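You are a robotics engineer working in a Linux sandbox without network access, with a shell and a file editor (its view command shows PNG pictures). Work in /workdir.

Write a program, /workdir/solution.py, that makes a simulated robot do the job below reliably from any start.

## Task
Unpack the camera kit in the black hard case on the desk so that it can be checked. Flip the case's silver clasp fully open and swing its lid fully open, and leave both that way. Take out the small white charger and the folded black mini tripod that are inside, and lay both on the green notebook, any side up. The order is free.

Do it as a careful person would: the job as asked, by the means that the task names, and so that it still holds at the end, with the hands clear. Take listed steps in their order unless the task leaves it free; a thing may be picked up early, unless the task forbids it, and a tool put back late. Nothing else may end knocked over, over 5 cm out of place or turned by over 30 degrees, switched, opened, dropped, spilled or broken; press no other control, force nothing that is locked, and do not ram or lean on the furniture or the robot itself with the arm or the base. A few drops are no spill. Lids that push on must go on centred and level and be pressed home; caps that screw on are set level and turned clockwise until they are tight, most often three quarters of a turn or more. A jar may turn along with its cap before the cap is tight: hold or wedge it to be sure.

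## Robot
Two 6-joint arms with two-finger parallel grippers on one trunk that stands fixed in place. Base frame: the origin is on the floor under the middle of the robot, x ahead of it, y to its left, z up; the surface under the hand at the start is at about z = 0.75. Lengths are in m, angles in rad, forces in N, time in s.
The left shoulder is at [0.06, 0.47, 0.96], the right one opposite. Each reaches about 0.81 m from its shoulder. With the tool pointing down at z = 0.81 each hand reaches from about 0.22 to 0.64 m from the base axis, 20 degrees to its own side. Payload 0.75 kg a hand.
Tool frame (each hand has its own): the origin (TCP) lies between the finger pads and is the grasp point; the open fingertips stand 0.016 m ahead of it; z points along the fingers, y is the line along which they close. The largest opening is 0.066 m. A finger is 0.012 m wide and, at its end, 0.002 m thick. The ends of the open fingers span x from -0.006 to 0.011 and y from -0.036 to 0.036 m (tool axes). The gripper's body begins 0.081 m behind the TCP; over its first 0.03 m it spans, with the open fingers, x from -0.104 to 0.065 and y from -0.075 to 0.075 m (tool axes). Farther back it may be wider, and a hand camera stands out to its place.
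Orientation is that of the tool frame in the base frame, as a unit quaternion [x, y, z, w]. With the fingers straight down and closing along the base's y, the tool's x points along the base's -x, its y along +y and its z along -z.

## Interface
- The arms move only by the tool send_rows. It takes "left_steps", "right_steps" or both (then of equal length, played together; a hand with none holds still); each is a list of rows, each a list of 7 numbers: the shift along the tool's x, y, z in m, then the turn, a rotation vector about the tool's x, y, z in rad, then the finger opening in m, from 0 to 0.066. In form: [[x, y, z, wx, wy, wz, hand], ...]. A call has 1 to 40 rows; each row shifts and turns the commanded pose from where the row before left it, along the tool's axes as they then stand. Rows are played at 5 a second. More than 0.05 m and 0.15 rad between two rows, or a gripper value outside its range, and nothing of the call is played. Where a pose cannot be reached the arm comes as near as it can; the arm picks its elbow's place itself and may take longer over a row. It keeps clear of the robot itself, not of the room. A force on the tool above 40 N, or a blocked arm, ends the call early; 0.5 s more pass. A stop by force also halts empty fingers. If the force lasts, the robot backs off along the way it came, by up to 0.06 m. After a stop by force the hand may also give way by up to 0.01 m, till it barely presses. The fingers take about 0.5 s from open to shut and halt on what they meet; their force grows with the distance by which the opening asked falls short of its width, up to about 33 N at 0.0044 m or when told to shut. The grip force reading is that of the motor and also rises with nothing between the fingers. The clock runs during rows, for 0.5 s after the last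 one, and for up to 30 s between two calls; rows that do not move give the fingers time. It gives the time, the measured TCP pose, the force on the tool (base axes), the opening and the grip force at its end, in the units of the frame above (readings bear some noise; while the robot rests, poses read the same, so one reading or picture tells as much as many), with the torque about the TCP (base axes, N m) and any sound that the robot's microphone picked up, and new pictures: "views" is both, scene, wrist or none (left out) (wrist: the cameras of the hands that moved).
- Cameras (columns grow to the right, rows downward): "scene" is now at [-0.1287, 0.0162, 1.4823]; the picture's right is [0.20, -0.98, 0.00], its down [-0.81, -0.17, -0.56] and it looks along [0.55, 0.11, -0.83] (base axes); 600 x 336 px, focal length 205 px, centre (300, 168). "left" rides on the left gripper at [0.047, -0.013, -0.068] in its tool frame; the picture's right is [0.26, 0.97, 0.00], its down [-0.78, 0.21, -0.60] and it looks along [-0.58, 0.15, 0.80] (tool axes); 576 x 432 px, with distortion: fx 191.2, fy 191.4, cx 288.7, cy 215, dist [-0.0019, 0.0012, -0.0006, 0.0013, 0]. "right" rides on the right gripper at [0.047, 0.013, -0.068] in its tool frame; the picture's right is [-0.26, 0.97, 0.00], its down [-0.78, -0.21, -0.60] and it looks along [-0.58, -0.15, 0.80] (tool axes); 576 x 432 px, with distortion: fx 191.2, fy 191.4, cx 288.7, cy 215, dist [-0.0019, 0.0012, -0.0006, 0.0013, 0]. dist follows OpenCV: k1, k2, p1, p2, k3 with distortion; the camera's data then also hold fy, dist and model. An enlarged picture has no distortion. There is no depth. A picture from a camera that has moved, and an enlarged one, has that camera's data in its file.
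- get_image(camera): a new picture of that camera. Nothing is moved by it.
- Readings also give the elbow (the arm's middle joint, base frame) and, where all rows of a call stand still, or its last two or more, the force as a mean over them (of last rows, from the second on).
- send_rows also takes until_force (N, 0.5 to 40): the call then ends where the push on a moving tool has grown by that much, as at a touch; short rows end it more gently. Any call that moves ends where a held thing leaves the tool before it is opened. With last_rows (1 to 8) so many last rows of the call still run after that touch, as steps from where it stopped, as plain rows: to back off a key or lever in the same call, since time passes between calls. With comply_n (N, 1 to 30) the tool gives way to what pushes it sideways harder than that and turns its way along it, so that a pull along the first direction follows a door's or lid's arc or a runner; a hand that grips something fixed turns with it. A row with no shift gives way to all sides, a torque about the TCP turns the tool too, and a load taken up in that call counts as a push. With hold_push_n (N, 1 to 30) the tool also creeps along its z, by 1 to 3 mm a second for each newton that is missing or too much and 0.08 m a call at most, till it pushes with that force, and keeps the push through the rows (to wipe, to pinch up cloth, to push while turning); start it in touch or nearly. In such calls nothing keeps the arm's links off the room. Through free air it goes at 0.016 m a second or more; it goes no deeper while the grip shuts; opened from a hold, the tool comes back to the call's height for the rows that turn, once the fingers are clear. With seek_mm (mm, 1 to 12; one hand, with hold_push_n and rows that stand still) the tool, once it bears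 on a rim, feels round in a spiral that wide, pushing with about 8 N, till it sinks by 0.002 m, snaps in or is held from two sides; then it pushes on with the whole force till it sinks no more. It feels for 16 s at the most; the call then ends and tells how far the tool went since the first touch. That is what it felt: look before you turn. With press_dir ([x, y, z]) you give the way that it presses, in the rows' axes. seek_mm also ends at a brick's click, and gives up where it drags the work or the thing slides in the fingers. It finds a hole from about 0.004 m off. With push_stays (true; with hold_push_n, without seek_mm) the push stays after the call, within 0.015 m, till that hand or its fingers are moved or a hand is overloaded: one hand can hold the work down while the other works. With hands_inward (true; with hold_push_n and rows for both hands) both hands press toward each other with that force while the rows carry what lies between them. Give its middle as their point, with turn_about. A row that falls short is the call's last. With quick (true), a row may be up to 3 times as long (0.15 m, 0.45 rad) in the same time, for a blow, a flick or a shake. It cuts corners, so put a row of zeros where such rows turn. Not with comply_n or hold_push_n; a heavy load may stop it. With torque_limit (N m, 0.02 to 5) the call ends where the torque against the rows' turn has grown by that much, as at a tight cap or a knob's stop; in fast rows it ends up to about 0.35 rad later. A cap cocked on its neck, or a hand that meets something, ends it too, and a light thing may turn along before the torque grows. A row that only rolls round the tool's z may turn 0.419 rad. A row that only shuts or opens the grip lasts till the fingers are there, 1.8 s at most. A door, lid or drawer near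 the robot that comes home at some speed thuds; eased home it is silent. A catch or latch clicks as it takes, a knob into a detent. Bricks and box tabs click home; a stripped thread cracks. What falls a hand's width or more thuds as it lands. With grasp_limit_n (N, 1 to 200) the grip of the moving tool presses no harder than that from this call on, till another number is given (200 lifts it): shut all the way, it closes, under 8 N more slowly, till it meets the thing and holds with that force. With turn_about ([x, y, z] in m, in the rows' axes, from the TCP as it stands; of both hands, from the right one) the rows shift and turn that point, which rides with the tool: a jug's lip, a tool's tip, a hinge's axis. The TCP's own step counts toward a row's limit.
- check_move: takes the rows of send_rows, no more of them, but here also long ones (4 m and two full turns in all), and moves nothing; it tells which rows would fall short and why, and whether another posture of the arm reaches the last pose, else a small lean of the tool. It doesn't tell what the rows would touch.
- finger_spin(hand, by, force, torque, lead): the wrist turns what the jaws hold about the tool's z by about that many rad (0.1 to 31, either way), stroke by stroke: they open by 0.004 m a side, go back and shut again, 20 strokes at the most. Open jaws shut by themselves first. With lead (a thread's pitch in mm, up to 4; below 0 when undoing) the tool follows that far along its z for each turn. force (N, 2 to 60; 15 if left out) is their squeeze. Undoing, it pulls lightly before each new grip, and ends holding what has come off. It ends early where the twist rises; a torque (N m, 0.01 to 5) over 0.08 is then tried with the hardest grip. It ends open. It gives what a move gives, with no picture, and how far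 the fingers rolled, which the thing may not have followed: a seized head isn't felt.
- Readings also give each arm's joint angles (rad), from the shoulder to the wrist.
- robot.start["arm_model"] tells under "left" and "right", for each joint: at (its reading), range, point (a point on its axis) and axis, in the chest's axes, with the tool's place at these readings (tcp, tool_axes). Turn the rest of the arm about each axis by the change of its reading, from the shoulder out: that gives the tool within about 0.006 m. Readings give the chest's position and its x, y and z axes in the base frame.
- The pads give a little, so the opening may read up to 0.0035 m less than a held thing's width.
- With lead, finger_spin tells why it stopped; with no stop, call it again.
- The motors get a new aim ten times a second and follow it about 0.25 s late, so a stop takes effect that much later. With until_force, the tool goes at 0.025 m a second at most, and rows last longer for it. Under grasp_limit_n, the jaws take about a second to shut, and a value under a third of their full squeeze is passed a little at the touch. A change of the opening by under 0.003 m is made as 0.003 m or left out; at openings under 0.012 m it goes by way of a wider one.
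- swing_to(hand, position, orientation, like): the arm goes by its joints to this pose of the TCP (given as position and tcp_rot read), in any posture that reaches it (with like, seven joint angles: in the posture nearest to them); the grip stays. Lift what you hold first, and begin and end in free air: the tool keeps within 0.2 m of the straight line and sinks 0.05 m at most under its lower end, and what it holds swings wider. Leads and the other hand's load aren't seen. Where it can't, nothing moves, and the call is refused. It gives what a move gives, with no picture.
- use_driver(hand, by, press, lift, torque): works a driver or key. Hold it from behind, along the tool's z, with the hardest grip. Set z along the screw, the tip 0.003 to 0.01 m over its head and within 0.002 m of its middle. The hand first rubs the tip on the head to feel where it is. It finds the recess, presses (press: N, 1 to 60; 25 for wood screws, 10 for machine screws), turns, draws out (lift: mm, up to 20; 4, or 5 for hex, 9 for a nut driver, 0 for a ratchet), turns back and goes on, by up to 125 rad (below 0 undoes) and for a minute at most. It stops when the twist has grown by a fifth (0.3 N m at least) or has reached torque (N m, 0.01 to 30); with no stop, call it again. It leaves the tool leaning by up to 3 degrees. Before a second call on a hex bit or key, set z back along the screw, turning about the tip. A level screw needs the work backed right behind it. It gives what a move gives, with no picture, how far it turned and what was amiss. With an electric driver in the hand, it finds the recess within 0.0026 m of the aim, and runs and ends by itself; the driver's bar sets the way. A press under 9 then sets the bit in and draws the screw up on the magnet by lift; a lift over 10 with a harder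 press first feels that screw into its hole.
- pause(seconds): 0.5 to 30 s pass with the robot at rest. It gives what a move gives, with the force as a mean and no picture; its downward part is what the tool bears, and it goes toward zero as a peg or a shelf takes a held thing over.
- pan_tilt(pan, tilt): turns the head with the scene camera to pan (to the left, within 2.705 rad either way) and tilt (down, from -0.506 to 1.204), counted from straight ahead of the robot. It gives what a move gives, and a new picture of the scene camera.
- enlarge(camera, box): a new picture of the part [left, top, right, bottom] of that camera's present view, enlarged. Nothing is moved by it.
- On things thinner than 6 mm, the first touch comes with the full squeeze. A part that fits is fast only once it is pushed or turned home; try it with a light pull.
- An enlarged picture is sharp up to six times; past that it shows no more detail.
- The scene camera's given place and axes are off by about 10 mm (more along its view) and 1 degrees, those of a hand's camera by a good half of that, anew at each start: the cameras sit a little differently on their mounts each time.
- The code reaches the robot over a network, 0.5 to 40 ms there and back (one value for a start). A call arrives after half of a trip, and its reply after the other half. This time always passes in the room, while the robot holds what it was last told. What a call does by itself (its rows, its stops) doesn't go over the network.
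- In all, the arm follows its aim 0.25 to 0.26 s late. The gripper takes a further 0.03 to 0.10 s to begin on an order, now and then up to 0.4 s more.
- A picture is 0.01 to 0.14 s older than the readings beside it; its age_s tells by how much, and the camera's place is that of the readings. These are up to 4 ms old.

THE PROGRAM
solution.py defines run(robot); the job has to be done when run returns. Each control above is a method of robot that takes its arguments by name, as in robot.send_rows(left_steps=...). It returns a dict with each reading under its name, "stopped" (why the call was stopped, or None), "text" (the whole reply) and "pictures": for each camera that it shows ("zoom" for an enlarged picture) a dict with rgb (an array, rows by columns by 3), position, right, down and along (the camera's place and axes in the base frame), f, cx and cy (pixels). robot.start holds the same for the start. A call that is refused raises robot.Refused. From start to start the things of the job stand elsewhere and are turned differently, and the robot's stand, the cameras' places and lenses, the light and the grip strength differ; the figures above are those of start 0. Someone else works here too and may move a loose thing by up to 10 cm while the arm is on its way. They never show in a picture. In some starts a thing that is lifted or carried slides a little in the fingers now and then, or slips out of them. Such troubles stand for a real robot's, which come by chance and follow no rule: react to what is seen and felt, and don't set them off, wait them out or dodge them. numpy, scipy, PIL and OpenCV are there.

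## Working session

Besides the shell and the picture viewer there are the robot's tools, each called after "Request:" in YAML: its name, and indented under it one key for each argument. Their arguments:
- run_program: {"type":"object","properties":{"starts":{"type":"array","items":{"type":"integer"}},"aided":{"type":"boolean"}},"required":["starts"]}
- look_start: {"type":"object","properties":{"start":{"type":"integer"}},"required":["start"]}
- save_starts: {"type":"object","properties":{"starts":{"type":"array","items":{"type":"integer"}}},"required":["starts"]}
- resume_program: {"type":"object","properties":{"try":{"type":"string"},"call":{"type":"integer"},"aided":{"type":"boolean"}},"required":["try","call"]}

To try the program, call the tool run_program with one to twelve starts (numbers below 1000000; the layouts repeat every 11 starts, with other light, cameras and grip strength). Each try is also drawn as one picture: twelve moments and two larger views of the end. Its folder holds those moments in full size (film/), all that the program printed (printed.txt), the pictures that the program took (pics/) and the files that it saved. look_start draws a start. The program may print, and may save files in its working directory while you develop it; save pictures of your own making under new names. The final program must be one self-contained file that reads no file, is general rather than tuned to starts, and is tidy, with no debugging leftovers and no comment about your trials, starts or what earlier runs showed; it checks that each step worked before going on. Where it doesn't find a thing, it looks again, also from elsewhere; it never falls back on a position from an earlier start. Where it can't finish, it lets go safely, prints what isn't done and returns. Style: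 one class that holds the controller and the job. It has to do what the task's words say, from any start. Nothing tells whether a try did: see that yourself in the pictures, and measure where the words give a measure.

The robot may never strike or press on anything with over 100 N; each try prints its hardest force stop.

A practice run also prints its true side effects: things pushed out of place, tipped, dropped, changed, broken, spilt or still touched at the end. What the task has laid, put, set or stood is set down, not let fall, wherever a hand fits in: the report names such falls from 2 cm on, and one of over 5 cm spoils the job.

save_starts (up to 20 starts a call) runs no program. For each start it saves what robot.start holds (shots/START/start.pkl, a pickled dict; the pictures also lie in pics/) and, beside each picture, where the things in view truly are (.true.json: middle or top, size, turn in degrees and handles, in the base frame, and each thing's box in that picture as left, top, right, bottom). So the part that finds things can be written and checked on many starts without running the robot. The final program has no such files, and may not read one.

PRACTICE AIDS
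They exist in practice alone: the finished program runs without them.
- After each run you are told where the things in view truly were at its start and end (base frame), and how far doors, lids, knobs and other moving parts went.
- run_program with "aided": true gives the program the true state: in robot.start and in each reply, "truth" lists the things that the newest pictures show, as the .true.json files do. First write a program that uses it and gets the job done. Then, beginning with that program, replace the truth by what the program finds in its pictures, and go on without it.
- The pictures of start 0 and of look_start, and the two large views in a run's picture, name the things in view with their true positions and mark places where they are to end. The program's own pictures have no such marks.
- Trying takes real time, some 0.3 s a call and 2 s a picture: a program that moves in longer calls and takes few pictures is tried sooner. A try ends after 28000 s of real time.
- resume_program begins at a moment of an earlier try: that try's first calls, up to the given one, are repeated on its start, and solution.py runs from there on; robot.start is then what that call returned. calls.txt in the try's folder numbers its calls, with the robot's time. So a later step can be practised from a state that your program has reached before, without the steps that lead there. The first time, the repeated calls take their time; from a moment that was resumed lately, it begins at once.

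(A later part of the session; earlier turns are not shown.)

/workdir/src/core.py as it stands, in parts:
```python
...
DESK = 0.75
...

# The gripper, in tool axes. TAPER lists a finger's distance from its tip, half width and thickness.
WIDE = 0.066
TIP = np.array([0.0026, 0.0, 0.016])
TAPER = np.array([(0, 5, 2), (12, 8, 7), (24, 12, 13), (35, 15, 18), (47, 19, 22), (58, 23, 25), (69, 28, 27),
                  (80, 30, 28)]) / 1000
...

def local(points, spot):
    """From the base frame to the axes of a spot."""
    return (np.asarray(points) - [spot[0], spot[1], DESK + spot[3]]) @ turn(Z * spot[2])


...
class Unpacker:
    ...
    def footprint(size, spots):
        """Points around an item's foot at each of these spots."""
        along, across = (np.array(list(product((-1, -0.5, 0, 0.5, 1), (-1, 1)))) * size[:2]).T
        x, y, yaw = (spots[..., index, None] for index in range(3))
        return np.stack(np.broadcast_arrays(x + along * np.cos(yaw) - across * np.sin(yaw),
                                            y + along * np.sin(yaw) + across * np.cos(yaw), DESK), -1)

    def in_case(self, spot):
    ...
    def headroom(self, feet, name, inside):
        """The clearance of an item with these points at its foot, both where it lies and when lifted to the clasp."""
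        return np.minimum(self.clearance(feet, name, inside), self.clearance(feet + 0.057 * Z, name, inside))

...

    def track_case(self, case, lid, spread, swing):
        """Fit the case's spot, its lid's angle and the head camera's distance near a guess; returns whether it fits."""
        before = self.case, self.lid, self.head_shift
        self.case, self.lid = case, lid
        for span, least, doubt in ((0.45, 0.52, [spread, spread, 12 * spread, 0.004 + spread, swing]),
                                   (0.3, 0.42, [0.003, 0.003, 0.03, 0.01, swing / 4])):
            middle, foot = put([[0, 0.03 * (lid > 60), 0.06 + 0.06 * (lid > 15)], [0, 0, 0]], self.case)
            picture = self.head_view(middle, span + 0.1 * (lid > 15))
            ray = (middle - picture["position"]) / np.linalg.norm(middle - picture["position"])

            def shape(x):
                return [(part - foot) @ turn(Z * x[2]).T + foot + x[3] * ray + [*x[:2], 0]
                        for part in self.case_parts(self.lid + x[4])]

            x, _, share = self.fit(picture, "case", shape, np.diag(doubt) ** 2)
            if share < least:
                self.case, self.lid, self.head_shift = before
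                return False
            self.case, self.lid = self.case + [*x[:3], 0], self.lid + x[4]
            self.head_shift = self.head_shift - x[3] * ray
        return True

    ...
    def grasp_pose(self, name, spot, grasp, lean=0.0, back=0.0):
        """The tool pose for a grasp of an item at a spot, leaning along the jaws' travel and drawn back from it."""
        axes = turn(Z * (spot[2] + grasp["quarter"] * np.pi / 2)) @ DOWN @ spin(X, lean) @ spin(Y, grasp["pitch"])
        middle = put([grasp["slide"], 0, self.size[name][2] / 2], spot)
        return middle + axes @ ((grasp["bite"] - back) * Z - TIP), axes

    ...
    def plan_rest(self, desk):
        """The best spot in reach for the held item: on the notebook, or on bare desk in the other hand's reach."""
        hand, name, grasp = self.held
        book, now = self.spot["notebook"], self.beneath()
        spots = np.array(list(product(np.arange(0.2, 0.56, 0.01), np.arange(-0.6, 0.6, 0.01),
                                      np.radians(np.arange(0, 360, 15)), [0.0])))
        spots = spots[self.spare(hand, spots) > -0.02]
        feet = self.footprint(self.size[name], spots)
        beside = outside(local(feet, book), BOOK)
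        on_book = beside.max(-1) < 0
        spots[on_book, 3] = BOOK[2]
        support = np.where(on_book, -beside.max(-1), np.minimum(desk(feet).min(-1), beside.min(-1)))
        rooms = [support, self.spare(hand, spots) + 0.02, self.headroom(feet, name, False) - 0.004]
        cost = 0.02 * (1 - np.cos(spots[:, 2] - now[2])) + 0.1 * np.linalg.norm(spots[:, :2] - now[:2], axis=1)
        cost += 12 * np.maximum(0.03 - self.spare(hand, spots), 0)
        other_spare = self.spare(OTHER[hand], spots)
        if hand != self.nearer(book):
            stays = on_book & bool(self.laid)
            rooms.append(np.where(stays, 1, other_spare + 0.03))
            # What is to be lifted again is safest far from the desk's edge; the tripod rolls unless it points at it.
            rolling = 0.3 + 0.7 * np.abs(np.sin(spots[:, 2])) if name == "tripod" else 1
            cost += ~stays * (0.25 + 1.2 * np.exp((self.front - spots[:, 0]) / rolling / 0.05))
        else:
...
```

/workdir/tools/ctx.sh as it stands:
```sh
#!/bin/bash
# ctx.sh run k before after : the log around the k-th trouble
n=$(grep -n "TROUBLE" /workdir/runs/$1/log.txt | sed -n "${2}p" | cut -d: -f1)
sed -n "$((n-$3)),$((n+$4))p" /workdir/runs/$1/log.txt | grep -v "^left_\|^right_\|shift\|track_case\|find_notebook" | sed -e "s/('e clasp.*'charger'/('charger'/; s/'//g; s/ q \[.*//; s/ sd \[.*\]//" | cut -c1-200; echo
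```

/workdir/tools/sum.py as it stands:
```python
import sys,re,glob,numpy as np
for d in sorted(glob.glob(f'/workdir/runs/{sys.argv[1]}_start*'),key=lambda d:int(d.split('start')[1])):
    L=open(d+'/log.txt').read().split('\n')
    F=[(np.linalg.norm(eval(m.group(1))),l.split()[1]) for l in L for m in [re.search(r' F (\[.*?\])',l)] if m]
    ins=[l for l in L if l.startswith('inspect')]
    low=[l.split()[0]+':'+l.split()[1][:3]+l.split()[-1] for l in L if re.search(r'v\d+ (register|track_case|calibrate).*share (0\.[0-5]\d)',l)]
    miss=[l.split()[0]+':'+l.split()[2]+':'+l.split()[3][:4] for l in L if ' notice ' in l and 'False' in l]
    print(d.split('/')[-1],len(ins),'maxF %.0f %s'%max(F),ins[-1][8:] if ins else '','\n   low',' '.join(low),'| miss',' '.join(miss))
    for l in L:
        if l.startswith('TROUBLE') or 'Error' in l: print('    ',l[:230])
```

Request:
run_program:
  starts: [4500,4501,4502,4503,4504,4505,4506,4507,4508,4509,4510]

```text
start 4500: the program ran to its end; ended at 424 s after 323 calls; force stops 0; side effects: none; picture: runs/031_start4500/film.png
truly, at the start (base frame, m): hard case clasp middle [0.36, 0.047, 0.826], turned to 0.0 degrees (shut 0.0, open 100.0); hard case lid middle [0.36, 0.149, 0.849], turned to -0.0 degrees (shut 0.0, open 115.0); notebook middle [0.326, -0.221, 0.756], turned 159.0 degrees; hard case middle [0.36, 0.146, 0.789], turned 0.0 degrees
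truly, at the end (base frame, m): hard case clasp middle [0.365, 0.042, 0.808], turned to 100.0 degrees (shut 0.0, open 100.0); hard case lid middle [0.386, 0.308, 0.909], turned to 115.0 degrees (shut 0.0, open 115.0); plug charger middle [0.314, -0.171, 0.775], turned -105.0 degrees; notebook middle [0.326, -0.221, 0.756], turned 159.0 degrees; folded mini tripod middle [0.285, -0.266, 0.775], turned -149.0 degrees; rear tripod leg middle [0.336, -0.239, 0.778], turned to -0.0 degrees (shut 0.0, open 55.0); front tripod leg middle [0.329, -0.228, 0.783], turned to -0.0 degrees (shut 0.0, open 55.0); lower tripod leg middle [0.33, -0.23, 0.769], turned to -0.0 degrees (shut 0.0, open 55.0); hard case middle [0.373, 0.15, 0.789], turned -5.0 degrees
truly, parts that move: hard case clasp turns from 0 (shut) to 100 (open) degrees: 0 at the start, 0 to 100 on the way, 100 at the end; hard case lid turns from 0 (shut) to 115 (open) degrees: -0 at the start, -0 to 115 on the way, 115 at the end; cable drawer slides from 0 (shut) to 312 (open) mm: 0 at the start, 0 to 0 on the way, 0 at the end; pencil drawer slides from 0 (shut) to 312 (open) mm: 0 at the start, 0 to 0 on the way, 0 at the end; front tripod leg turns from 0 (shut) to 55 (open) degrees: -0 at the start, -0 to 0.1 on the way, -0 at the end; rear tripod leg turns from 0 (shut) to 55 (open) degrees: -0 at the start, -0 to -0 on the way, -0 at the end; lower tripod leg turns from 0 (shut) to 55 (open) degrees: -0 at the start, -0 to 0.1 on the way, -0 at the end
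done

start 4501: the program ran to its end; ended at 442 s after 327 calls; force stops 0; side effects: none; picture: runs/031_start4501/film.png
truly, at the start (base frame, m): hard case clasp middle [0.36, -0.003, 0.826], turned to 0.0 degrees (shut 0.0, open 100.0); hard case lid middle [0.36, 0.099, 0.849], turned to -0.0 degrees (shut 0.0, open 115.0); notebook middle [0.397, -0.291, 0.756], turned -7.0 degrees; hard case middle [0.36, 0.096, 0.789], turned 0.0 degrees
truly, at the end (base frame, m): hard case clasp middle [0.363, -0.008, 0.808], turned to 100.0 degrees (shut 0.0, open 100.0); hard case lid middle [0.376, 0.258, 0.909], turned to 115.0 degrees (shut 0.0, open 115.0); plug charger middle [0.373, -0.25, 0.775], turned -105.0 degrees; notebook middle [0.397, -0.291, 0.756], turned -7.0 degrees; folded mini tripod middle [0.424, -0.268, 0.775], turned 75.0 degrees; front tripod leg middle [0.42, -0.326, 0.783], turned to -0.0 degrees (shut 0.0, open 55.0); rear tripod leg middle [0.407, -0.322, 0.778], turned to -0.0 degrees (shut 0.0, open 55.0); lower tripod leg middle [0.417, -0.325, 0.769], turned to -0.0 degrees (shut 0.0, open 55.0)
truly, parts that move: hard case clasp turns from 0 (shut) to 100 (open) degrees: 0 at the start, 0 to 100 on the way, 100 at the end; hard case lid turns from 0 (shut) to 115 (open) degrees: -0 at the start, -0 to 115 on the way, 115 at the end; cable drawer slides from 0 (shut) to 312 (open) mm: 0 at the start, 0 to 0 on the way, 0 at the end; pencil drawer slides from 0 (shut) to 312 (open) mm: 0 at the start, 0 to 0 on the way, 0 at the end; front tripod leg turns from 0 (shut) to 55 (open) degrees: -0 at the start, -0 to -0 on the way, -0 at the end; rear tripod leg turns from 0 (shut) to 55 (open) degrees: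 -0 at the start, -0 to -0 on the way, -0 at the end; lower tripod leg turns from 0 (shut) to 55 (open) degrees: -0 at the start, -0 to 0.2 on the way, -0 at the end; top desk drawer slides from 0 (shut) to 343 (open) mm: 0 at the start, 0 to 0 on the way, 0 at the end
done

start 4502: the program ran to its end; ended at 444 s after 338 calls; force stops 0; side effects: none; picture: runs/031_start4502/film.png
truly, at the start (base frame, m): hard case clasp middle [0.36, 0.047, 0.826], turned to 0.0 degrees (shut 0.0, open 100.0); hard case lid middle [0.36, 0.149, 0.849], turned to -0.0 degrees (shut 0.0, open 115.0); notebook middle [0.364, -0.16, 0.756], turned -124.0 degrees; hard case middle [0.36, 0.146, 0.789], turned 0.0 degrees
truly, at the end (base frame, m): hard case clasp middle [0.364, 0.045, 0.808], turned to 100.0 degrees (shut 0.0, open 100.0); hard case lid middle [0.378, 0.312, 0.909], turned to 115.0 degrees (shut 0.0, open 115.0); plug charger middle [0.394, -0.219, 0.775], turned 149.0 degrees; notebook middle [0.364, -0.16, 0.756], turned -124.0 degrees; folded mini tripod middle [0.309, -0.157, 0.775], turned 180.0 degrees; rear tripod leg middle [0.366, -0.16, 0.778], turned to -0.0 degrees (shut 0.0, open 55.0); hard case middle [0.37, 0.153, 0.789], turned -3.0 degrees; front tripod leg middle [0.367, -0.147, 0.783], turned to -0.0 degrees (shut 0.0, open 55.0); lower tripod leg middle [0.367, -0.149, 0.769], turned to 0.0 degrees (shut 0.0, open 55.0)
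truly, parts that move: hard case clasp turns from 0 (shut) to 100 (open) degrees: 0 at the start, 0 to 100 on the way, 100 at the end; hard case lid turns from 0 (shut) to 115 (open) degrees: -0 at the start, -0 to 115 on the way, 115 at the end; pencil drawer slides from 0 (shut) to 312 (open) mm: 0 at the start, 0 to 0 on the way, 0 at the end; front tripod leg turns from 0 (shut) to 55 (open) degrees: -0 at the start, -0 to -0 on the way, -0 at the end; rear tripod leg turns from 0 (shut) to 55 (open) degrees: -0 at the start, -0 to -0 on the way, -0 at the end; lower tripod leg turns from 0 (shut) to 55 (open) degrees: -0 at the start, -0 to 0.2 on the way, 0 at the end; cable drawer slides from 0 (shut) to 312 (open) mm: 0 at the start, 0 to 0 on the way, 0 at the end
done

start 4503: the program ran to its end; ended at 432 s after 324 calls; force stops 0; side effects: none; picture: runs/031_start4503/film.png
truly, at the start (base frame, m): hard case clasp middle [0.36, 0.047, 0.826], turned to 0.0 degrees (shut 0.0, open 100.0); hard case lid middle [0.36, 0.149, 0.849], turned to -0.0 degrees (shut 0.0, open 115.0); notebook middle [0.36, -0.249, 0.756], turned -139.0 degrees; hard case middle [0.36, 0.146, 0.789], turned 0.0 degrees
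truly, at the end (base frame, m): hard case clasp middle [0.365, 0.044, 0.808], turned to 100.0 degrees (shut 0.0, open 100.0); hard case lid middle [0.361, 0.311, 0.909], turned to 115.0 degrees (shut 0.0, open 115.0); plug charger middle [0.307, -0.233, 0.775], turned -45.0 degrees; notebook middle [0.36, -0.249, 0.756], turned -139.0 degrees; folded mini tripod middle [0.367, -0.228, 0.775], turned 93.0 degrees; front tripod leg middle [0.38, -0.284, 0.783], turned to -0.0 degrees (shut 0.0, open 55.0); rear tripod leg middle [0.367, -0.285, 0.778], turned to -0.0 degrees (shut 0.0, open 55.0); lower tripod leg middle [0.378, -0.284, 0.769], turned to 0.0 degrees (shut 0.0, open 55.0); hard case middle [0.363, 0.152, 0.789], turned 1.0 degrees
truly, parts that move: hard case clasp turns from 0 (shut) to 100 (open) degrees: 0 at the start, 0 to 100 on the way, 100 at the end; hard case lid turns from 0 (shut) to 115 (open) degrees: -0 at the start, -0 to 115 on the way, 115 at the end; cable drawer slides from 0 (shut) to 312 (open) mm: 0 at the start, 0 to 0 on the way, 0 at the end; pencil drawer slides from 0 (shut) to 312 (open) mm: 0 at the start, 0 to 0 on the way, 0 at the end; front tripod leg turns from 0 (shut) to 55 (open) degrees: -0 at the start, -0 to 0.1 on the way, -0 at the end; rear tripod leg turns from 0 (shut) to 55 (open) degrees: -0 at the start, -0 to -0 on the way, -0 at the end; lower tripod leg turns from 0 (shut) to 55 (open) degrees: -0 at the start, -0 to 0.2 on the way, 0 at the end
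done

start 4504: the program ran to its end; ended at 449 s after 339 calls; force stops 0; side effects: none; picture: runs/031_start4504/film.png
truly, at the start (base frame, m): hard case clasp middle [0.41, 0.047, 0.826], turned to 0.0 degrees (shut 0.0, open 100.0); hard case lid middle [0.41, 0.149, 0.849], turned to -0.0 degrees (shut 0.0, open 115.0); notebook middle [0.345, -0.189, 0.756], turned -21.0 degrees; hard case middle [0.41, 0.146, 0.789], turned 0.0 degrees
truly, at the end (base frame, m): hard case clasp middle [0.407, 0.044, 0.808], turned to 100.0 degrees (shut 0.0, open 100.0); hard case lid middle [0.424, 0.311, 0.909], turned to 115.0 degrees (shut 0.0, open 115.0); plug charger middle [0.401, -0.147, 0.775], turned -14.0 degrees; notebook middle [0.345, -0.189, 0.756], turned -21.0 degrees; folded mini tripod middle [0.31, -0.194, 0.775], turned 124.0 degrees; rear tripod leg middle [0.339, -0.243, 0.778], turned to -0.0 degrees (shut 0.0, open 55.0); front tripod leg middle [0.35, -0.236, 0.783], turned to -0.0 degrees (shut 0.0, open 55.0); lower tripod leg middle [0.348, -0.237, 0.769], turned to 0.1 degrees (shut 0.0, open 55.0); hard case middle [0.414, 0.152, 0.789], turned -4.0 degrees
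truly, parts that move: hard case clasp turns from 0 (shut) to 100 (open) degrees: 0 at the start, 0 to 100 on the way, 100 at the end; hard case lid turns from 0 (shut) to 115 (open) degrees: -0 at the start, -0 to 115 on the way, 115 at the end; cable drawer slides from 0 (shut) to 312 (open) mm: 0 at the start, 0 to 0 on the way, 0 at the end; pencil drawer slides from 0 (shut) to 312 (open) mm: 0 at the start, 0 to 0 on the way, 0 at the end; front tripod leg turns from 0 (shut) to 55 (open) degrees: -0 at the start, -0 to -0 on the way, -0 at the end; rear tripod leg turns from 0 (shut) to 55 (open) degrees: -0 at the start, -0 to -0 on the way, -0 at the end; lower tripod leg turns from 0 (shut) to 55 (open) degrees: -0 at the start, -0 to 0.5 on the way, 0.1 at the end; top desk drawer slides from 0 (shut) to 343 (open) mm: 0 at the start, 0 to 0 on the way, 0 at the end
done

start 4505: the program ran to its end; ended at 446 s after 344 calls; force stops 0; side effects: none; picture: runs/031_start4505/film.png
truly, at the start (base frame, m): hard case clasp middle [0.36, 0.047, 0.826], turned to 0.0 degrees (shut 0.0, open 100.0); hard case lid middle [0.36, 0.149, 0.849], turned to -0.0 degrees (shut 0.0, open 115.0); notebook middle [0.305, -0.18, 0.756], turned -169.0 degrees; hard case middle [0.36, 0.146, 0.789], turned 0.0 degrees
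truly, at the end (base frame, m): hard case clasp middle [0.356, 0.041, 0.808], turned to 100.0 degrees (shut 0.0, open 100.0); hard case lid middle [0.384, 0.307, 0.909], turned to 115.0 degrees (shut 0.0, open 115.0); plug charger middle [0.292, -0.247, 0.775], turned -73.0 degrees; notebook middle [0.305, -0.18, 0.756], turned -169.0 degrees; folded mini tripod middle [0.258, -0.129, 0.775], turned 154.0 degrees; rear tripod leg middle [0.308, -0.157, 0.778], turned to -0.0 degrees (shut 0.0, open 55.0); front tripod leg middle [0.314, -0.145, 0.783], turned to -0.0 degrees (shut 0.0, open 55.0); lower tripod leg middle [0.313, -0.147, 0.769], turned to -0.0 degrees (shut 0.0, open 55.0); hard case middle [0.367, 0.149, 0.789], turned -6.0 degrees
truly, parts that move: hard case clasp turns from 0 (shut) to 100 (open) degrees: 0 at the start, 0 to 100 on the way, 100 at the end; hard case lid turns from 0 (shut) to 115 (open) degrees: -0 at the start, -0 to 115 on the way, 115 at the end; cable drawer slides from 0 (shut) to 312 (open) mm: 0 at the start, 0 to 0 on the way, 0 at the end; pencil drawer slides from 0 (shut) to 312 (open) mm: 0 at the start, 0 to 0 on the way, 0 at the end; front tripod leg turns from 0 (shut) to 55 (open) degrees: -0 at the start, -0 to 0.1 on the way, -0 at the end; rear tripod leg turns from 0 (shut) to 55 (open) degrees: -0 at the start, -0 to -0 on the way, -0 at the end; lower tripod leg turns from 0 (shut) to 55 (open) degrees: -0 at the start, -0 to 0.1 on the way, -0 at the end
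done

start 4506: the program ran to its end; ended at 476 s after 367 calls; force stops 0; side effects: none; picture: runs/031_start4506/film.png
truly, at the start (base frame, m): hard case clasp middle [0.36, -0.003, 0.826], turned to 0.0 degrees (shut 0.0, open 100.0); hard case lid middle [0.36, 0.099, 0.849], turned to -0.0 degrees (shut 0.0, open 115.0); notebook middle [0.318, -0.336, 0.756], turned -144.0 degrees; hard case middle [0.36, 0.096, 0.789], turned 0.0 degrees
truly, at the end (base frame, m): hard case clasp middle [0.366, -0.006, 0.808], turned to 100.0 degrees (shut 0.0, open 100.0); hard case lid middle [0.38, 0.261, 0.909], turned to 115.0 degrees (shut 0.0, open 115.0); plug charger middle [0.319, -0.294, 0.775], turned -60.0 degrees; notebook middle [0.318, -0.336, 0.756], turned -144.0 degrees; folded mini tripod middle [0.28, -0.338, 0.775], turned 136.0 degrees; front tripod leg middle [0.328, -0.37, 0.783], turned to -0.0 degrees (shut 0.0, open 55.0); rear tripod leg middle [0.319, -0.379, 0.778], turned to -0.0 degrees (shut 0.0, open 55.0); lower tripod leg middle [0.326, -0.372, 0.769], turned to -0.0 degrees (shut 0.0, open 55.0)
truly, parts that move: hard case clasp turns from 0 (shut) to 100 (open) degrees: 0 at the start, 0 to 100 on the way, 100 at the end; hard case lid turns from 0 (shut) to 115 (open) degrees: -0 at the start, -0 to 115 on the way, 115 at the end; cable drawer slides from 0 (shut) to 312 (open) mm: 0 at the start, 0 to 0 on the way, 0 at the end; pencil drawer slides from 0 (shut) to 312 (open) mm: 0 at the start, 0 to 0 on the way, 0 at the end; front tripod leg turns from 0 (shut) to 55 (open) degrees: -0 at the start, -0 to -0 on the way, -0 at the end; rear tripod leg turns from 0 (shut) to 55 (open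) degrees: -0 at the start, -0 to -0 on the way, -0 at the end; lower tripod leg turns from 0 (shut) to 55 (open) degrees: -0 at the start, -0 to 0.2 on the way, -0 at the end; top desk drawer slides from 0 (shut) to 343 (open) mm: 0 at the start, 0 to 0 on the way, 0 at the end
unpack: the left hand was stopped: stopped in row 7 (left hand): the held thing left the tool; the commanded pose is now the measured one
done

start 4507: the program ran to its end; ended at 445 s after 337 calls; force stops 0; side effects: none; picture: runs/031_start4507/film.png
truly, at the start (base frame, m): hard case clasp middle [0.36, -0.003, 0.826], turned to 0.0 degrees (shut 0.0, open 100.0); hard case lid middle [0.36, 0.099, 0.849], turned to -0.0 degrees (shut 0.0, open 115.0); notebook middle [0.344, -0.303, 0.756], turned 131.0 degrees; hard case middle [0.36, 0.096, 0.789], turned 0.0 degrees
truly, at the end (base frame, m): hard case clasp middle [0.369, 0.005, 0.808], turned to 100.0 degrees (shut 0.0, open 100.0); hard case lid middle [0.362, 0.272, 0.909], turned to 115.0 degrees (shut 0.0, open 115.0); plug charger middle [0.372, -0.251, 0.775], turned -45.0 degrees; notebook middle [0.344, -0.303, 0.756], turned 131.0 degrees; folded mini tripod middle [0.355, -0.312, 0.775], turned 2.0 degrees; front tripod leg middle [0.298, -0.323, 0.783], turned to -0.0 degrees (shut 0.0, open 55.0); rear tripod leg middle [0.298, -0.31, 0.778], turned to -0.0 degrees (shut 0.0, open 55.0); lower tripod leg middle [0.298, -0.321, 0.769], turned to -0.0 degrees (shut 0.0, open 55.0)
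truly, parts that move: hard case clasp turns from 0 (shut) to 100 (open) degrees: 0 at the start, 0 to 100 on the way, 100 at the end; hard case lid turns from 0 (shut) to 115 (open) degrees: -0 at the start, -0 to 115 on the way, 115 at the end; cable drawer slides from 0 (shut) to 312 (open) mm: 0 at the start, 0 to 0 on the way, 0 at the end; pencil drawer slides from 0 (shut) to 312 (open) mm: 0 at the start, 0 to 0 on the way, 0 at the end; front tripod leg turns from 0 (shut) to 55 (open) degrees: -0 at the start, -0 to 0.4 on the way, -0 at the end; rear tripod leg turns from 0 (shut) to 55 (open) degrees: -0 at the start, -0 to -0 on the way, -0 at the end; lower tripod leg turns from 0 (shut) to 55 (open) degrees: -0 at the start, -0 to 0.2 on the way, -0 at the end; top desk drawer slides from 0 (shut) to 343 (open) mm: 0 at the start, 0 to 0 on the way, 0 at the end
done

start 4508: the program ran to its end; ended at 514 s after 405 calls; force stops 1, the hardest at 40 N; side effects: none; picture: runs/031_start4508/film.png
truly, at the start (base frame, m): hard case clasp middle [0.36, -0.003, 0.826], turned to 0.0 degrees (shut 0.0, open 100.0); hard case lid middle [0.36, 0.099, 0.849], turned to -0.0 degrees (shut 0.0, open 115.0); notebook middle [0.3, -0.221, 0.756], turned -21.0 degrees; hard case middle [0.36, 0.096, 0.789], turned 0.0 degrees
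truly, at the end (base frame, m): hard case clasp middle [0.367, -0.007, 0.808], turned to 100.0 degrees (shut 0.0, open 100.0); hard case lid middle [0.363, 0.26, 0.909], turned to 115.0 degrees (shut 0.0, open 115.0); plug charger middle [0.297, -0.172, 0.775], turned -106.0 degrees; notebook middle [0.3, -0.221, 0.756], turned -22.0 degrees; folded mini tripod middle [0.311, -0.24, 0.775], turned 15.0 degrees; front tripod leg middle [0.258, -0.264, 0.783], turned to -0.0 degrees (shut 0.0, open 55.0); rear tripod leg middle [0.255, -0.252, 0.778], turned to -0.0 degrees (shut 0.0, open 55.0); lower tripod leg middle [0.258, -0.262, 0.769], turned to -0.0 degrees (shut 0.0, open 55.0)
truly, parts that move: hard case clasp turns from 0 (shut) to 100 (open) degrees: 0 at the start, 0 to 100 on the way, 100 at the end; hard case lid turns from 0 (shut) to 115 (open) degrees: -0 at the start, -0 to 115 on the way, 115 at the end; cable drawer slides from 0 (shut) to 312 (open) mm: 0 at the start, 0 to 0 on the way, 0 at the end; pencil drawer slides from 0 (shut) to 312 (open) mm: 0 at the start, 0 to 0 on the way, 0 at the end; front tripod leg turns from 0 (shut) to 55 (open) degrees: -0 at the start, -0 to -0 on the way, -0 at the end; rear tripod leg turns from 0 (shut) to 55 (open) degrees: -0 at the start, -0 to -0 on the way, -0 at the end; lower tripod leg turns from 0 (shut) to 55 (open) degrees: -0 at the start, -0 to 0.2 on the way, -0 at the end; top desk drawer slides from 0 (shut) to 343 (open) mm: 0 at the start, 0 to 0 on the way, 0 at the end
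unpack: the left hand was stopped: stopped in row 4 (left hand): the force on the tool passed its limit at 40 N (the readings are from after the stop); the commanded pose is now the measured one
done

start 4509: the program ran to its end; ended at 365 s after 275 calls; force stops 0; side effects: none; picture: runs/031_start4509/film.png
truly, at the start (base frame, m): hard case clasp middle [0.36, 0.047, 0.826], turned to 0.0 degrees (shut 0.0, open 100.0); hard case lid middle [0.36, 0.149, 0.849], turned to -0.0 degrees (shut 0.0, open 115.0); notebook middle [0.295, -0.085, 0.756], turned -170.0 degrees; hard case middle [0.36, 0.146, 0.789], turned 0.0 degrees
truly, at the end (base frame, m): hard case clasp middle [0.365, 0.043, 0.808], turned to 100.0 degrees (shut 0.0, open 100.0); hard case lid middle [0.361, 0.31, 0.909], turned to 115.0 degrees (shut 0.0, open 115.0); plug charger middle [0.329, -0.134, 0.775], turned -74.0 degrees; notebook middle [0.295, -0.085, 0.756], turned -170.0 degrees; folded mini tripod middle [0.26, -0.085, 0.775], turned -120.0 degrees; hard case middle [0.363, 0.151, 0.789], turned 1.0 degrees
truly, parts that move: hard case clasp turns from 0 (shut) to 100 (open) degrees: 0 at the start, 0 to 100 on the way, 100 at the end; hard case lid turns from 0 (shut) to 115 (open) degrees: -0 at the start, -0 to 115 on the way, 115 at the end; cable drawer slides from 0 (shut) to 312 (open) mm: 0 at the start, 0 to 0 on the way, 0 at the end; pencil drawer slides from 0 (shut) to 312 (open) mm: 0 at the start, 0 to 0 on the way, 0 at the end; front tripod leg turns from 0 (shut) to 55 (open) degrees: -0 at the start, -0 to 0.2 on the way, -0 at the end; rear tripod leg turns from 0 (shut) to 55 (open) degrees: -0 at the start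, -0 to -0 on the way, -0 at the end; lower tripod leg turns from 0 (shut) to 55 (open) degrees: -0 at the start, -0 to 0.2 on the way, -0 at the end
done

start 4510: the program ran to its end; ended at 430 s after 323 calls; force stops 0; side effects: none; picture: runs/031_start4510/film.png
truly, at the start (base frame, m): hard case clasp middle [0.36, -0.003, 0.826], turned to 0.0 degrees (shut 0.0, open 100.0); hard case lid middle [0.36, 0.099, 0.849], turned to -0.0 degrees (shut 0.0, open 115.0); notebook middle [0.327, -0.307, 0.756], turned -88.0 degrees; hard case middle [0.36, 0.096, 0.789], turned 0.0 degrees
truly, at the end (base frame, m): hard case clasp middle [0.365, -0.006, 0.808], turned to 100.0 degrees (shut 0.0, open 100.0); hard case lid middle [0.36, 0.261, 0.909], turned to 115.0 degrees (shut 0.0, open 115.0); plug charger middle [0.384, -0.336, 0.775], turned 179.0 degrees; notebook middle [0.327, -0.307, 0.756], turned -88.0 degrees; folded mini tripod middle [0.32, -0.289, 0.775], turned 47.0 degrees; front tripod leg middle [0.288, -0.338, 0.783], turned to -0.0 degrees (shut 0.0, open 55.0); rear tripod leg middle [0.279, -0.329, 0.778], turned to -0.0 degrees (shut 0.0, open 55.0); lower tripod leg middle [0.287, -0.337, 0.769], turned to -0.0 degrees (shut 0.0, open 55.0)
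truly, parts that move: hard case clasp turns from 0 (shut) to 100 (open) degrees: 0 at the start, 0 to 100 on the way, 100 at the end; hard case lid turns from 0 (shut) to 115 (open) degrees: -0 at the start, -0 to 115 on the way, 115 at the end; cable drawer slides from 0 (shut) to 312 (open) mm: 0 at the start, 0 to 0 on the way, 0 at the end; pencil drawer slides from 0 (shut) to 312 (open) mm: 0 at the start, 0 to 0 on the way, 0 at the end; front tripod leg turns from 0 (shut) to 55 (open) degrees: -0 at the start, -0 to -0 on the way, -0 at the end; rear tripod leg turns from 0 (shut) to 55 (open) degrees: -0 at the start, -0 to -0 on the way, -0 at the end; lower tripod leg turns from 0 (shut) to 55 (open) degrees: -0 at the start, -0 to 0.2 on the way, -0 at the end; top desk drawer slides from 0 (shut) to 343 (open) mm: 0 at the start, 0 to 0 on the way, 0 at the end
done
```

```bash
cd /workdir && python tools/sum.py 031 | cut -c1-260; tools/ctx.sh 031_start4508 1 34 30 | cut -c1-170;  grep -A12 "^STOP" runs/031_start4508/log.txt | grep "left_joint\|left_force\|left_pos"
```

```text
031_start4500 7 maxF 29 left [] case [368.6 165.1  -4.6   0. ] lid 113.3 clasp 100 {'tripod': 0.028, 'charger': 0.027} 
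   low v074:reg0.54 v076:reg0.41 | miss v066:glance:trip
031_start4501 7 maxF 31 carry [] case [375.1  97.9  -3.7   0. ] lid 114.8 clasp 96 {'tripod': 0.032, 'charger': 0.023} 
   low v076:reg0.00 | miss v035:glance:char
031_start4502 7 maxF 25 leave_clasp [] case [338.6 150.6  -1.8   0. ] lid 114.5 clasp 100 {'charger': 0.015, 'tripod': 0.029} 
   low v074:reg0.54 v076:reg0.53 | miss v081:notebook_moved:char
031_start4503 7 maxF 32 carry [] case [355.2 142.6   0.2   0. ] lid 114.2 clasp 100 {'charger': 0.028, 'tripod': 0.025} 
   low v076:reg0.00 | miss v035:glance:char v066:glance:trip
031_start4504 7 maxF 27 pick [] case [425.  139.5  -4.2   0. ] lid 115.0 clasp 98 {'tripod': 0.015, 'charger': 0.025} 
   low v043:reg0.40 v076:reg0.38 | miss v066:glance:trip
031_start4505 7 maxF 28 carry [] case [346.  152.9  -7.1   0. ] lid 113.4 clasp 98 {'tripod': 0.018, 'charger': 0.028} 
   low v074:reg0.41 v076:reg0.36 | miss 
031_start4506 8 maxF 36 carry [] case [367.3  81.7  -2.2   0. ] lid 115.3 clasp 98 {'tripod': 0.033, 'charger': 0.024} 
   low v006:tra0.59 v013:tra0.55 v090:reg0.00 | miss v039:inspect:char v080:glance:trip
     TROUBLE unpack RuntimeError('the left hand was stopped: stopped in row 7 (left hand): the held thing left the tool; the commanded pose is now the measured one') ['unpack', 'stroke', 'stroke', 'drive', 'drive']
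031_start4507 7 maxF 29 carry [] case [385.1  99.8   2.2   0. ] lid 116.0 clasp 100 {'tripod': 0.026, 'charger': 0.025} 
   low v013:tra0.59 v043:reg0.00 v076:reg0.00 | miss v066:glance:trip
031_start4508 8 maxF 31 carry [] case [357.7 129.4   2.    0. ] lid 113.7 clasp 98 {'tripod': 0.015, 'charger': 0.03} 
   low v013:tra0.58 | miss v072:glance:trip v073:glance:trip v079:glance:trip
     TROUBLE unpack RuntimeError('the left hand was stopped: stopped in row 4 (left hand): the force on the tool passed its limit at 40 N (the readings are from after the stop); the commanded pose is now the measured one ['unpack', 'ca
031_start4509 6 maxF 23 leave_clasp [] case [365.1 144.5   0.7   0. ] lid 114.7 clasp 100 {'charger': 0.027, 'tripod': 0.015} 
   low v042:reg0.00 v044:reg0.00 | miss 
031_start4510 7 maxF 29 carry [] case [358.3 118.4   2.5   0. ] lid 114.3 clasp 100 {'tripod': 0.016, 'charger': 0.017} 
   low v006:tra0.58 v013:tra0.54 v076:reg0.00 | miss v066:glance:trip v081:notebook_moved:char
  v029 notice look_at tripod inside [385.  105.6  90.    4. ] h25 m0.76
  v030 notice look_at charger inside [328.9 134.6  91.    4. ] h24 m0.98 1.00
  grasp left {quarter: 3.0, lean: 0.0, pitch: 8.0, slide: 0.0, bite: 0.002, gap: 0.012, opening: 0.066} clear 0.0135
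   move pick left err [-1.4 -1.   0.9] F [12.6, -13.5, -0.4] open 0.0661 z 139
  v031 register x [-0.4  1.3  0.6 -2.3  0.9 -4.5] share 0.90
  v032 notice look_at tripod inside [385.  104.4  90.    4. ] h25 m0.60
  v033 notice look_at charger inside [329.1 134.6  91.    4. ] h24 m0.98 0.98
  grasp left {quarter: 3.0, lean: 0.0, pitch: 8.0, slide: 0.0, bite: 0.002, gap: 0.012, opening: 0.066} clear 0.0136
   move pick left err [-1.3  1.2  0.4] F [-2.3, 2.3, -3.6] open 0.0661 z 56
  v034 notice glance charger inside [329.2 132.8  91.2   4. ] h24 m0.73 0.92 0.93 m0.95 0.64 0.58 0.64 0.22 0.61
  GLANCE charger in False m0.73 0.92
   stroke pick left err [ 0.8 -0.9 -0.7] F [1.3, -1.0, 6.0] open 0.0661 z 29
  v035 notice glance charger inside [329.9 132.2  91.4   4. ] h24 m0.52 0.98 m0.68 0.76 m0.60 0.71 0.17
  GLANCE charger in False m0.52 0.98
  picked charger 0.0421 24.3 firm True
   stroke unpack left err [-0.8 -0.1 -5.4] F [-1.9, 1.9, -10.3] open 0.0421 z 54
  rest left [280. -20.  75.   0.] front 0.216 book -0.077 desk 0.032 spare 0.033 0.113
   move carry left err [-0.3  0.5 -1.5] F [1.6, 0.1, -9.7] open 0.0419 z 138
STOP time: 178.3
TROUBLE unpack RuntimeError(the left hand was stopped: stopped in row 4 (left hand): the force on the tool passed its limit at 40 N (the readings are from after the stop)
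   move carry left err [ 0.  -0.5  2. ] F [13.3, -27.5, 2.6] open 0.0419 z 141
   move carry left err [-0.6  0.  -0.2] F [14.5, -16.3, -2.6] open 0.0419 z 139
   move set_down left err [-0.6 -0.8  0.5] F [3.3, -3.3, 5.7] open 0.0419 z 50
   stroke set_down left err [-0.3 -0.8  0.8] F [1.7, -1.3, 5.8] open 0.0419 z 45
   stroke set_down left err [-0.3 -0.9  1.3] F [0.8, -1.0, 5.3] open 0.0419 z 41
   stroke set_down left err [ 0.1 -1.3  1.3] F [1.8, -2.0, 5.0] open 0.0419 z 36
   stroke set_down left err [ 0.4 -1.5  5.3] F [-0.2, 0.0, 12.2] open 0.0419 z 35
   stroke set_down left err [ 1.3 -2.1  9.4] F [0.1, 0.6, 16.1] open 0.0419 z 34
   stroke set_down left err [ 1.3 -1.4  0.3] F [7.1, -7.6, -8.6] open 0.0419 z 34
   opened left F [6.8, -5.9, -6.8] z 34.5
   stroke set_down left err [-2.5  2.8 -2.2] F [1.2, -0.5, -9.6] open 0.056 z 127
   stroke draw_back left err [-2.1  1.9 -3.1] F [-0.7, -0.5, -9.5] open 0.056 z 213
   stroke park left err [-3.2  2.3 -0.4] F [13.2, -11.6, 5.4] open 0.056 z 330
inspect [charger, tripod] case [353.8 125.5   1.4   0. ] lid 113.7 clasp 100 {}
## inspect t 208.6
   move hunt left err [-0.4 -0.4  1.9] F [-2.8, 4.8, -6.9] open 0.0661 z 202
  v039 register x [-7.1 23.5 -0.2 40.5  0.3  3.3] share 0.83
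  v040 notice hunt charger inside [330.  134.6  90.9   4. ] h24 m0.98 1.00
  grasp left {quarter: 3.0, lean: 0.0, pitch: 8.0, slide: 0.0, bite: 0.002, gap: 0.012, opening: 0.066} clear 0.0143
   move pick left err [ 1.1 -0.3  0.5] F [10.0, -9.5, -0.7] open 0.0661 z 198
  v041 register x [ 0.2 -0.5 -0.4  0.4  0.4 -0.5] share 0.84
  v042 notice look_at tripod inside [385.  105.5  90.    4. ] h25 m0.74
  v043 notice look_at charger inside [330.  135.   90.9   4. ] h24 m0.98 1.00
  grasp left {quarter: 3.0, lean: 0.0, pitch: 8.0, slide: 0.0, bite: 0.002, gap: 0.012, opening: 0.066} clear 0.0144
   move pick left err [-0.  -0.3 -0.2] F [2.7, -2.6, 6.5] open 0.0661 z 138

left_position: [0.2893, -0.0457, 0.8835]
left_force: [-7.1, 13.1, -3.4]
left_joint angles: [1.11, 0.979, 0.0, 0.583, 0.12, 1.672, 0.857]
```

```bash
cd /workdir && python - <<'EOF'
s=open('src/core.py').read()
def rep(a,b):
    global s
    assert s.count(a)==1,(s.count(a),a)
    s=s.replace(a,b)
rep('''def local(points, spot):
''','''def spread(points, spots):
    """Level points, given in the axes of a spot, on the desk at each of several spots."""
    along, across = np.transpose(points)[:2]
    x, y, yaw = (spots[..., index, None] for index in range(3))
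    return np.stack(np.broadcast_arrays(x + along * np.cos(yaw) - across * np.sin(yaw),
                                        y + along * np.sin(yaw) + across * np.cos(yaw), DESK), -1)


def local(points, spot):
''')
rep('''        along, across = (np.array(list(product((-1, -0.5, 0, 0.5, 1), (-1, 1)))) * size[:2]).T
        x, y, yaw = (spots[..., index, None] for index in range(3))
        return np.stack(np.broadcast_arrays(x + along * np.cos(yaw) - across * np.sin(yaw),
                                            y + along * np.sin(yaw) + across * np.cos(yaw), DESK), -1)
''','''        return spread(np.array(list(product((-1, -0.5, 0, 0.5, 1), (-1, 1)))) * size[:2], spots)
''')
rep('''        spots = spots[self.spare(hand, spots) > -0.02]
''','''        wrist = self.grasp_pose(name, np.zeros(4), grasp, back=WRIST)[0]
        spare = self.spare(hand, spread([wrist], spots)[:, 0])
        spots, spare = spots[spare > -0.02], spare[spare > -0.02]
''')
rep("rooms = [support, self.spare(hand, spots) + 0.02, self.headroom(feet, name, False) - 0.004]","rooms = [support, spare + 0.02, self.headroom(feet, name, False) - 0.004]")
rep("cost += 12 * np.maximum(0.03 - self.spare(hand, spots), 0)","cost += 12 * np.maximum(0.033 - spare, 0)")
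rep('''# The gripper, in tool axes. TAPER lists a finger's distance from its tip, half width and thickness.
WIDE = 0.066
''','''# The gripper, in tool axes. TAPER lists a finger's distance from its tip, half width and thickness.
WIDE = 0.066
WRIST = 0.2
''')
rep('''    def track_case(self, case, lid, spread, swing):''','''    def track_case(self, case, lid, slid, swing):''')
rep("[spread, spread, 12 * spread, 0.004 + spread, swing]","[slid, slid, 12 * slid, 0.004 + slid, swing]")
open('src/core.py','w').write(s)
EOF
grep -n "spread" src/core.py; awk 'length>120' src/core.py; sed -i 's/for KE,LE in .*/for KE,LE in [(1,1)]:/' /tmp/r1.py; python /tmp/r1.py; cat src/core.py src/dev.py > solution.py
```

```text
81:def spread(points, spots):
356:        return spread(np.array(list(product((-1, -0.5, 0, 0.5, 1), (-1, 1)))) * size[:2], spots)
980:        spare = self.spare(hand, spread([wrist], spots)[:, 0])
1 1
   0 cha x-front 60 y -50 yaw 165 lvl 0 spare 30 121 desk 35 head 40 | tri x-front 60 y -50 yaw 105 lvl 0 spare 30 121 desk 25 head 28
   1 cha x-front 100 y -30 yaw 150 lvl 0 spare 31 84 desk 52 head 35 | tri x-front 90 y -30 yaw 180 lvl 0 spare 36 89 desk 32 head 35
   2 cha x-front 60 y -50 yaw 165 lvl 0 spare 30 121 desk 35 head 40 | tri x-front 60 y -50 yaw 105 lvl 0 spare 30 121 desk 25 head 28
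   3 cha x-front 80 y -20 yaw 45 lvl 0 spare 49 85 desk 36 head 39 | tri x-front 60 y -40 yaw 75 lvl 0 spare 40 112 desk 33 head 39
   4 cha x-front 100 y -30 yaw 150 lvl 0 spare 31 84 desk 52 head 35 | tri x-front 90 y -30 yaw 180 lvl 0 spare 36 89 desk 32 head 35
   5 cha x-front 70 y -20 yaw 135 lvl 0 spare 31 65 desk 42 head 47 | tri x-front 80 y -10 yaw 345 lvl 0 spare 34 51 desk 21 head 27
   6 cha x-front 90 y -30 yaw 135 lvl 0 spare 36 89 desk 45 head 40 | tri x-front 90 y -30 yaw 180 lvl 0 spare 36 89 desk 32 head 35
   7 cha x-front 60 y -50 yaw 165 lvl 0 spare 30 121 desk 35 head 40 | tri x-front 60 y -50 yaw 105 lvl 0 spare 30 121 desk 25 head 28
   8 cha x-front 60 y -50 yaw 165 lvl 0 spare 30 121 desk 35 head 40 | tri x-front 60 y -50 yaw 105 lvl 0 spare 30 121 desk 25 head 28
   9 cha x-front 60 y -50 yaw 165 lvl 0 spare 30 121 desk 35 head 40 | tri x-front 60 y -50 yaw 105 lvl 0 spare 30 121 desk 24 head 28
   10 cha x-front 80 y -50 yaw 195 lvl 13 spare 22 111 desk 0 head 53 | tri x-front 50 y -50 yaw 15 lvl 13 spare 34 125 desk 0 head 46
```

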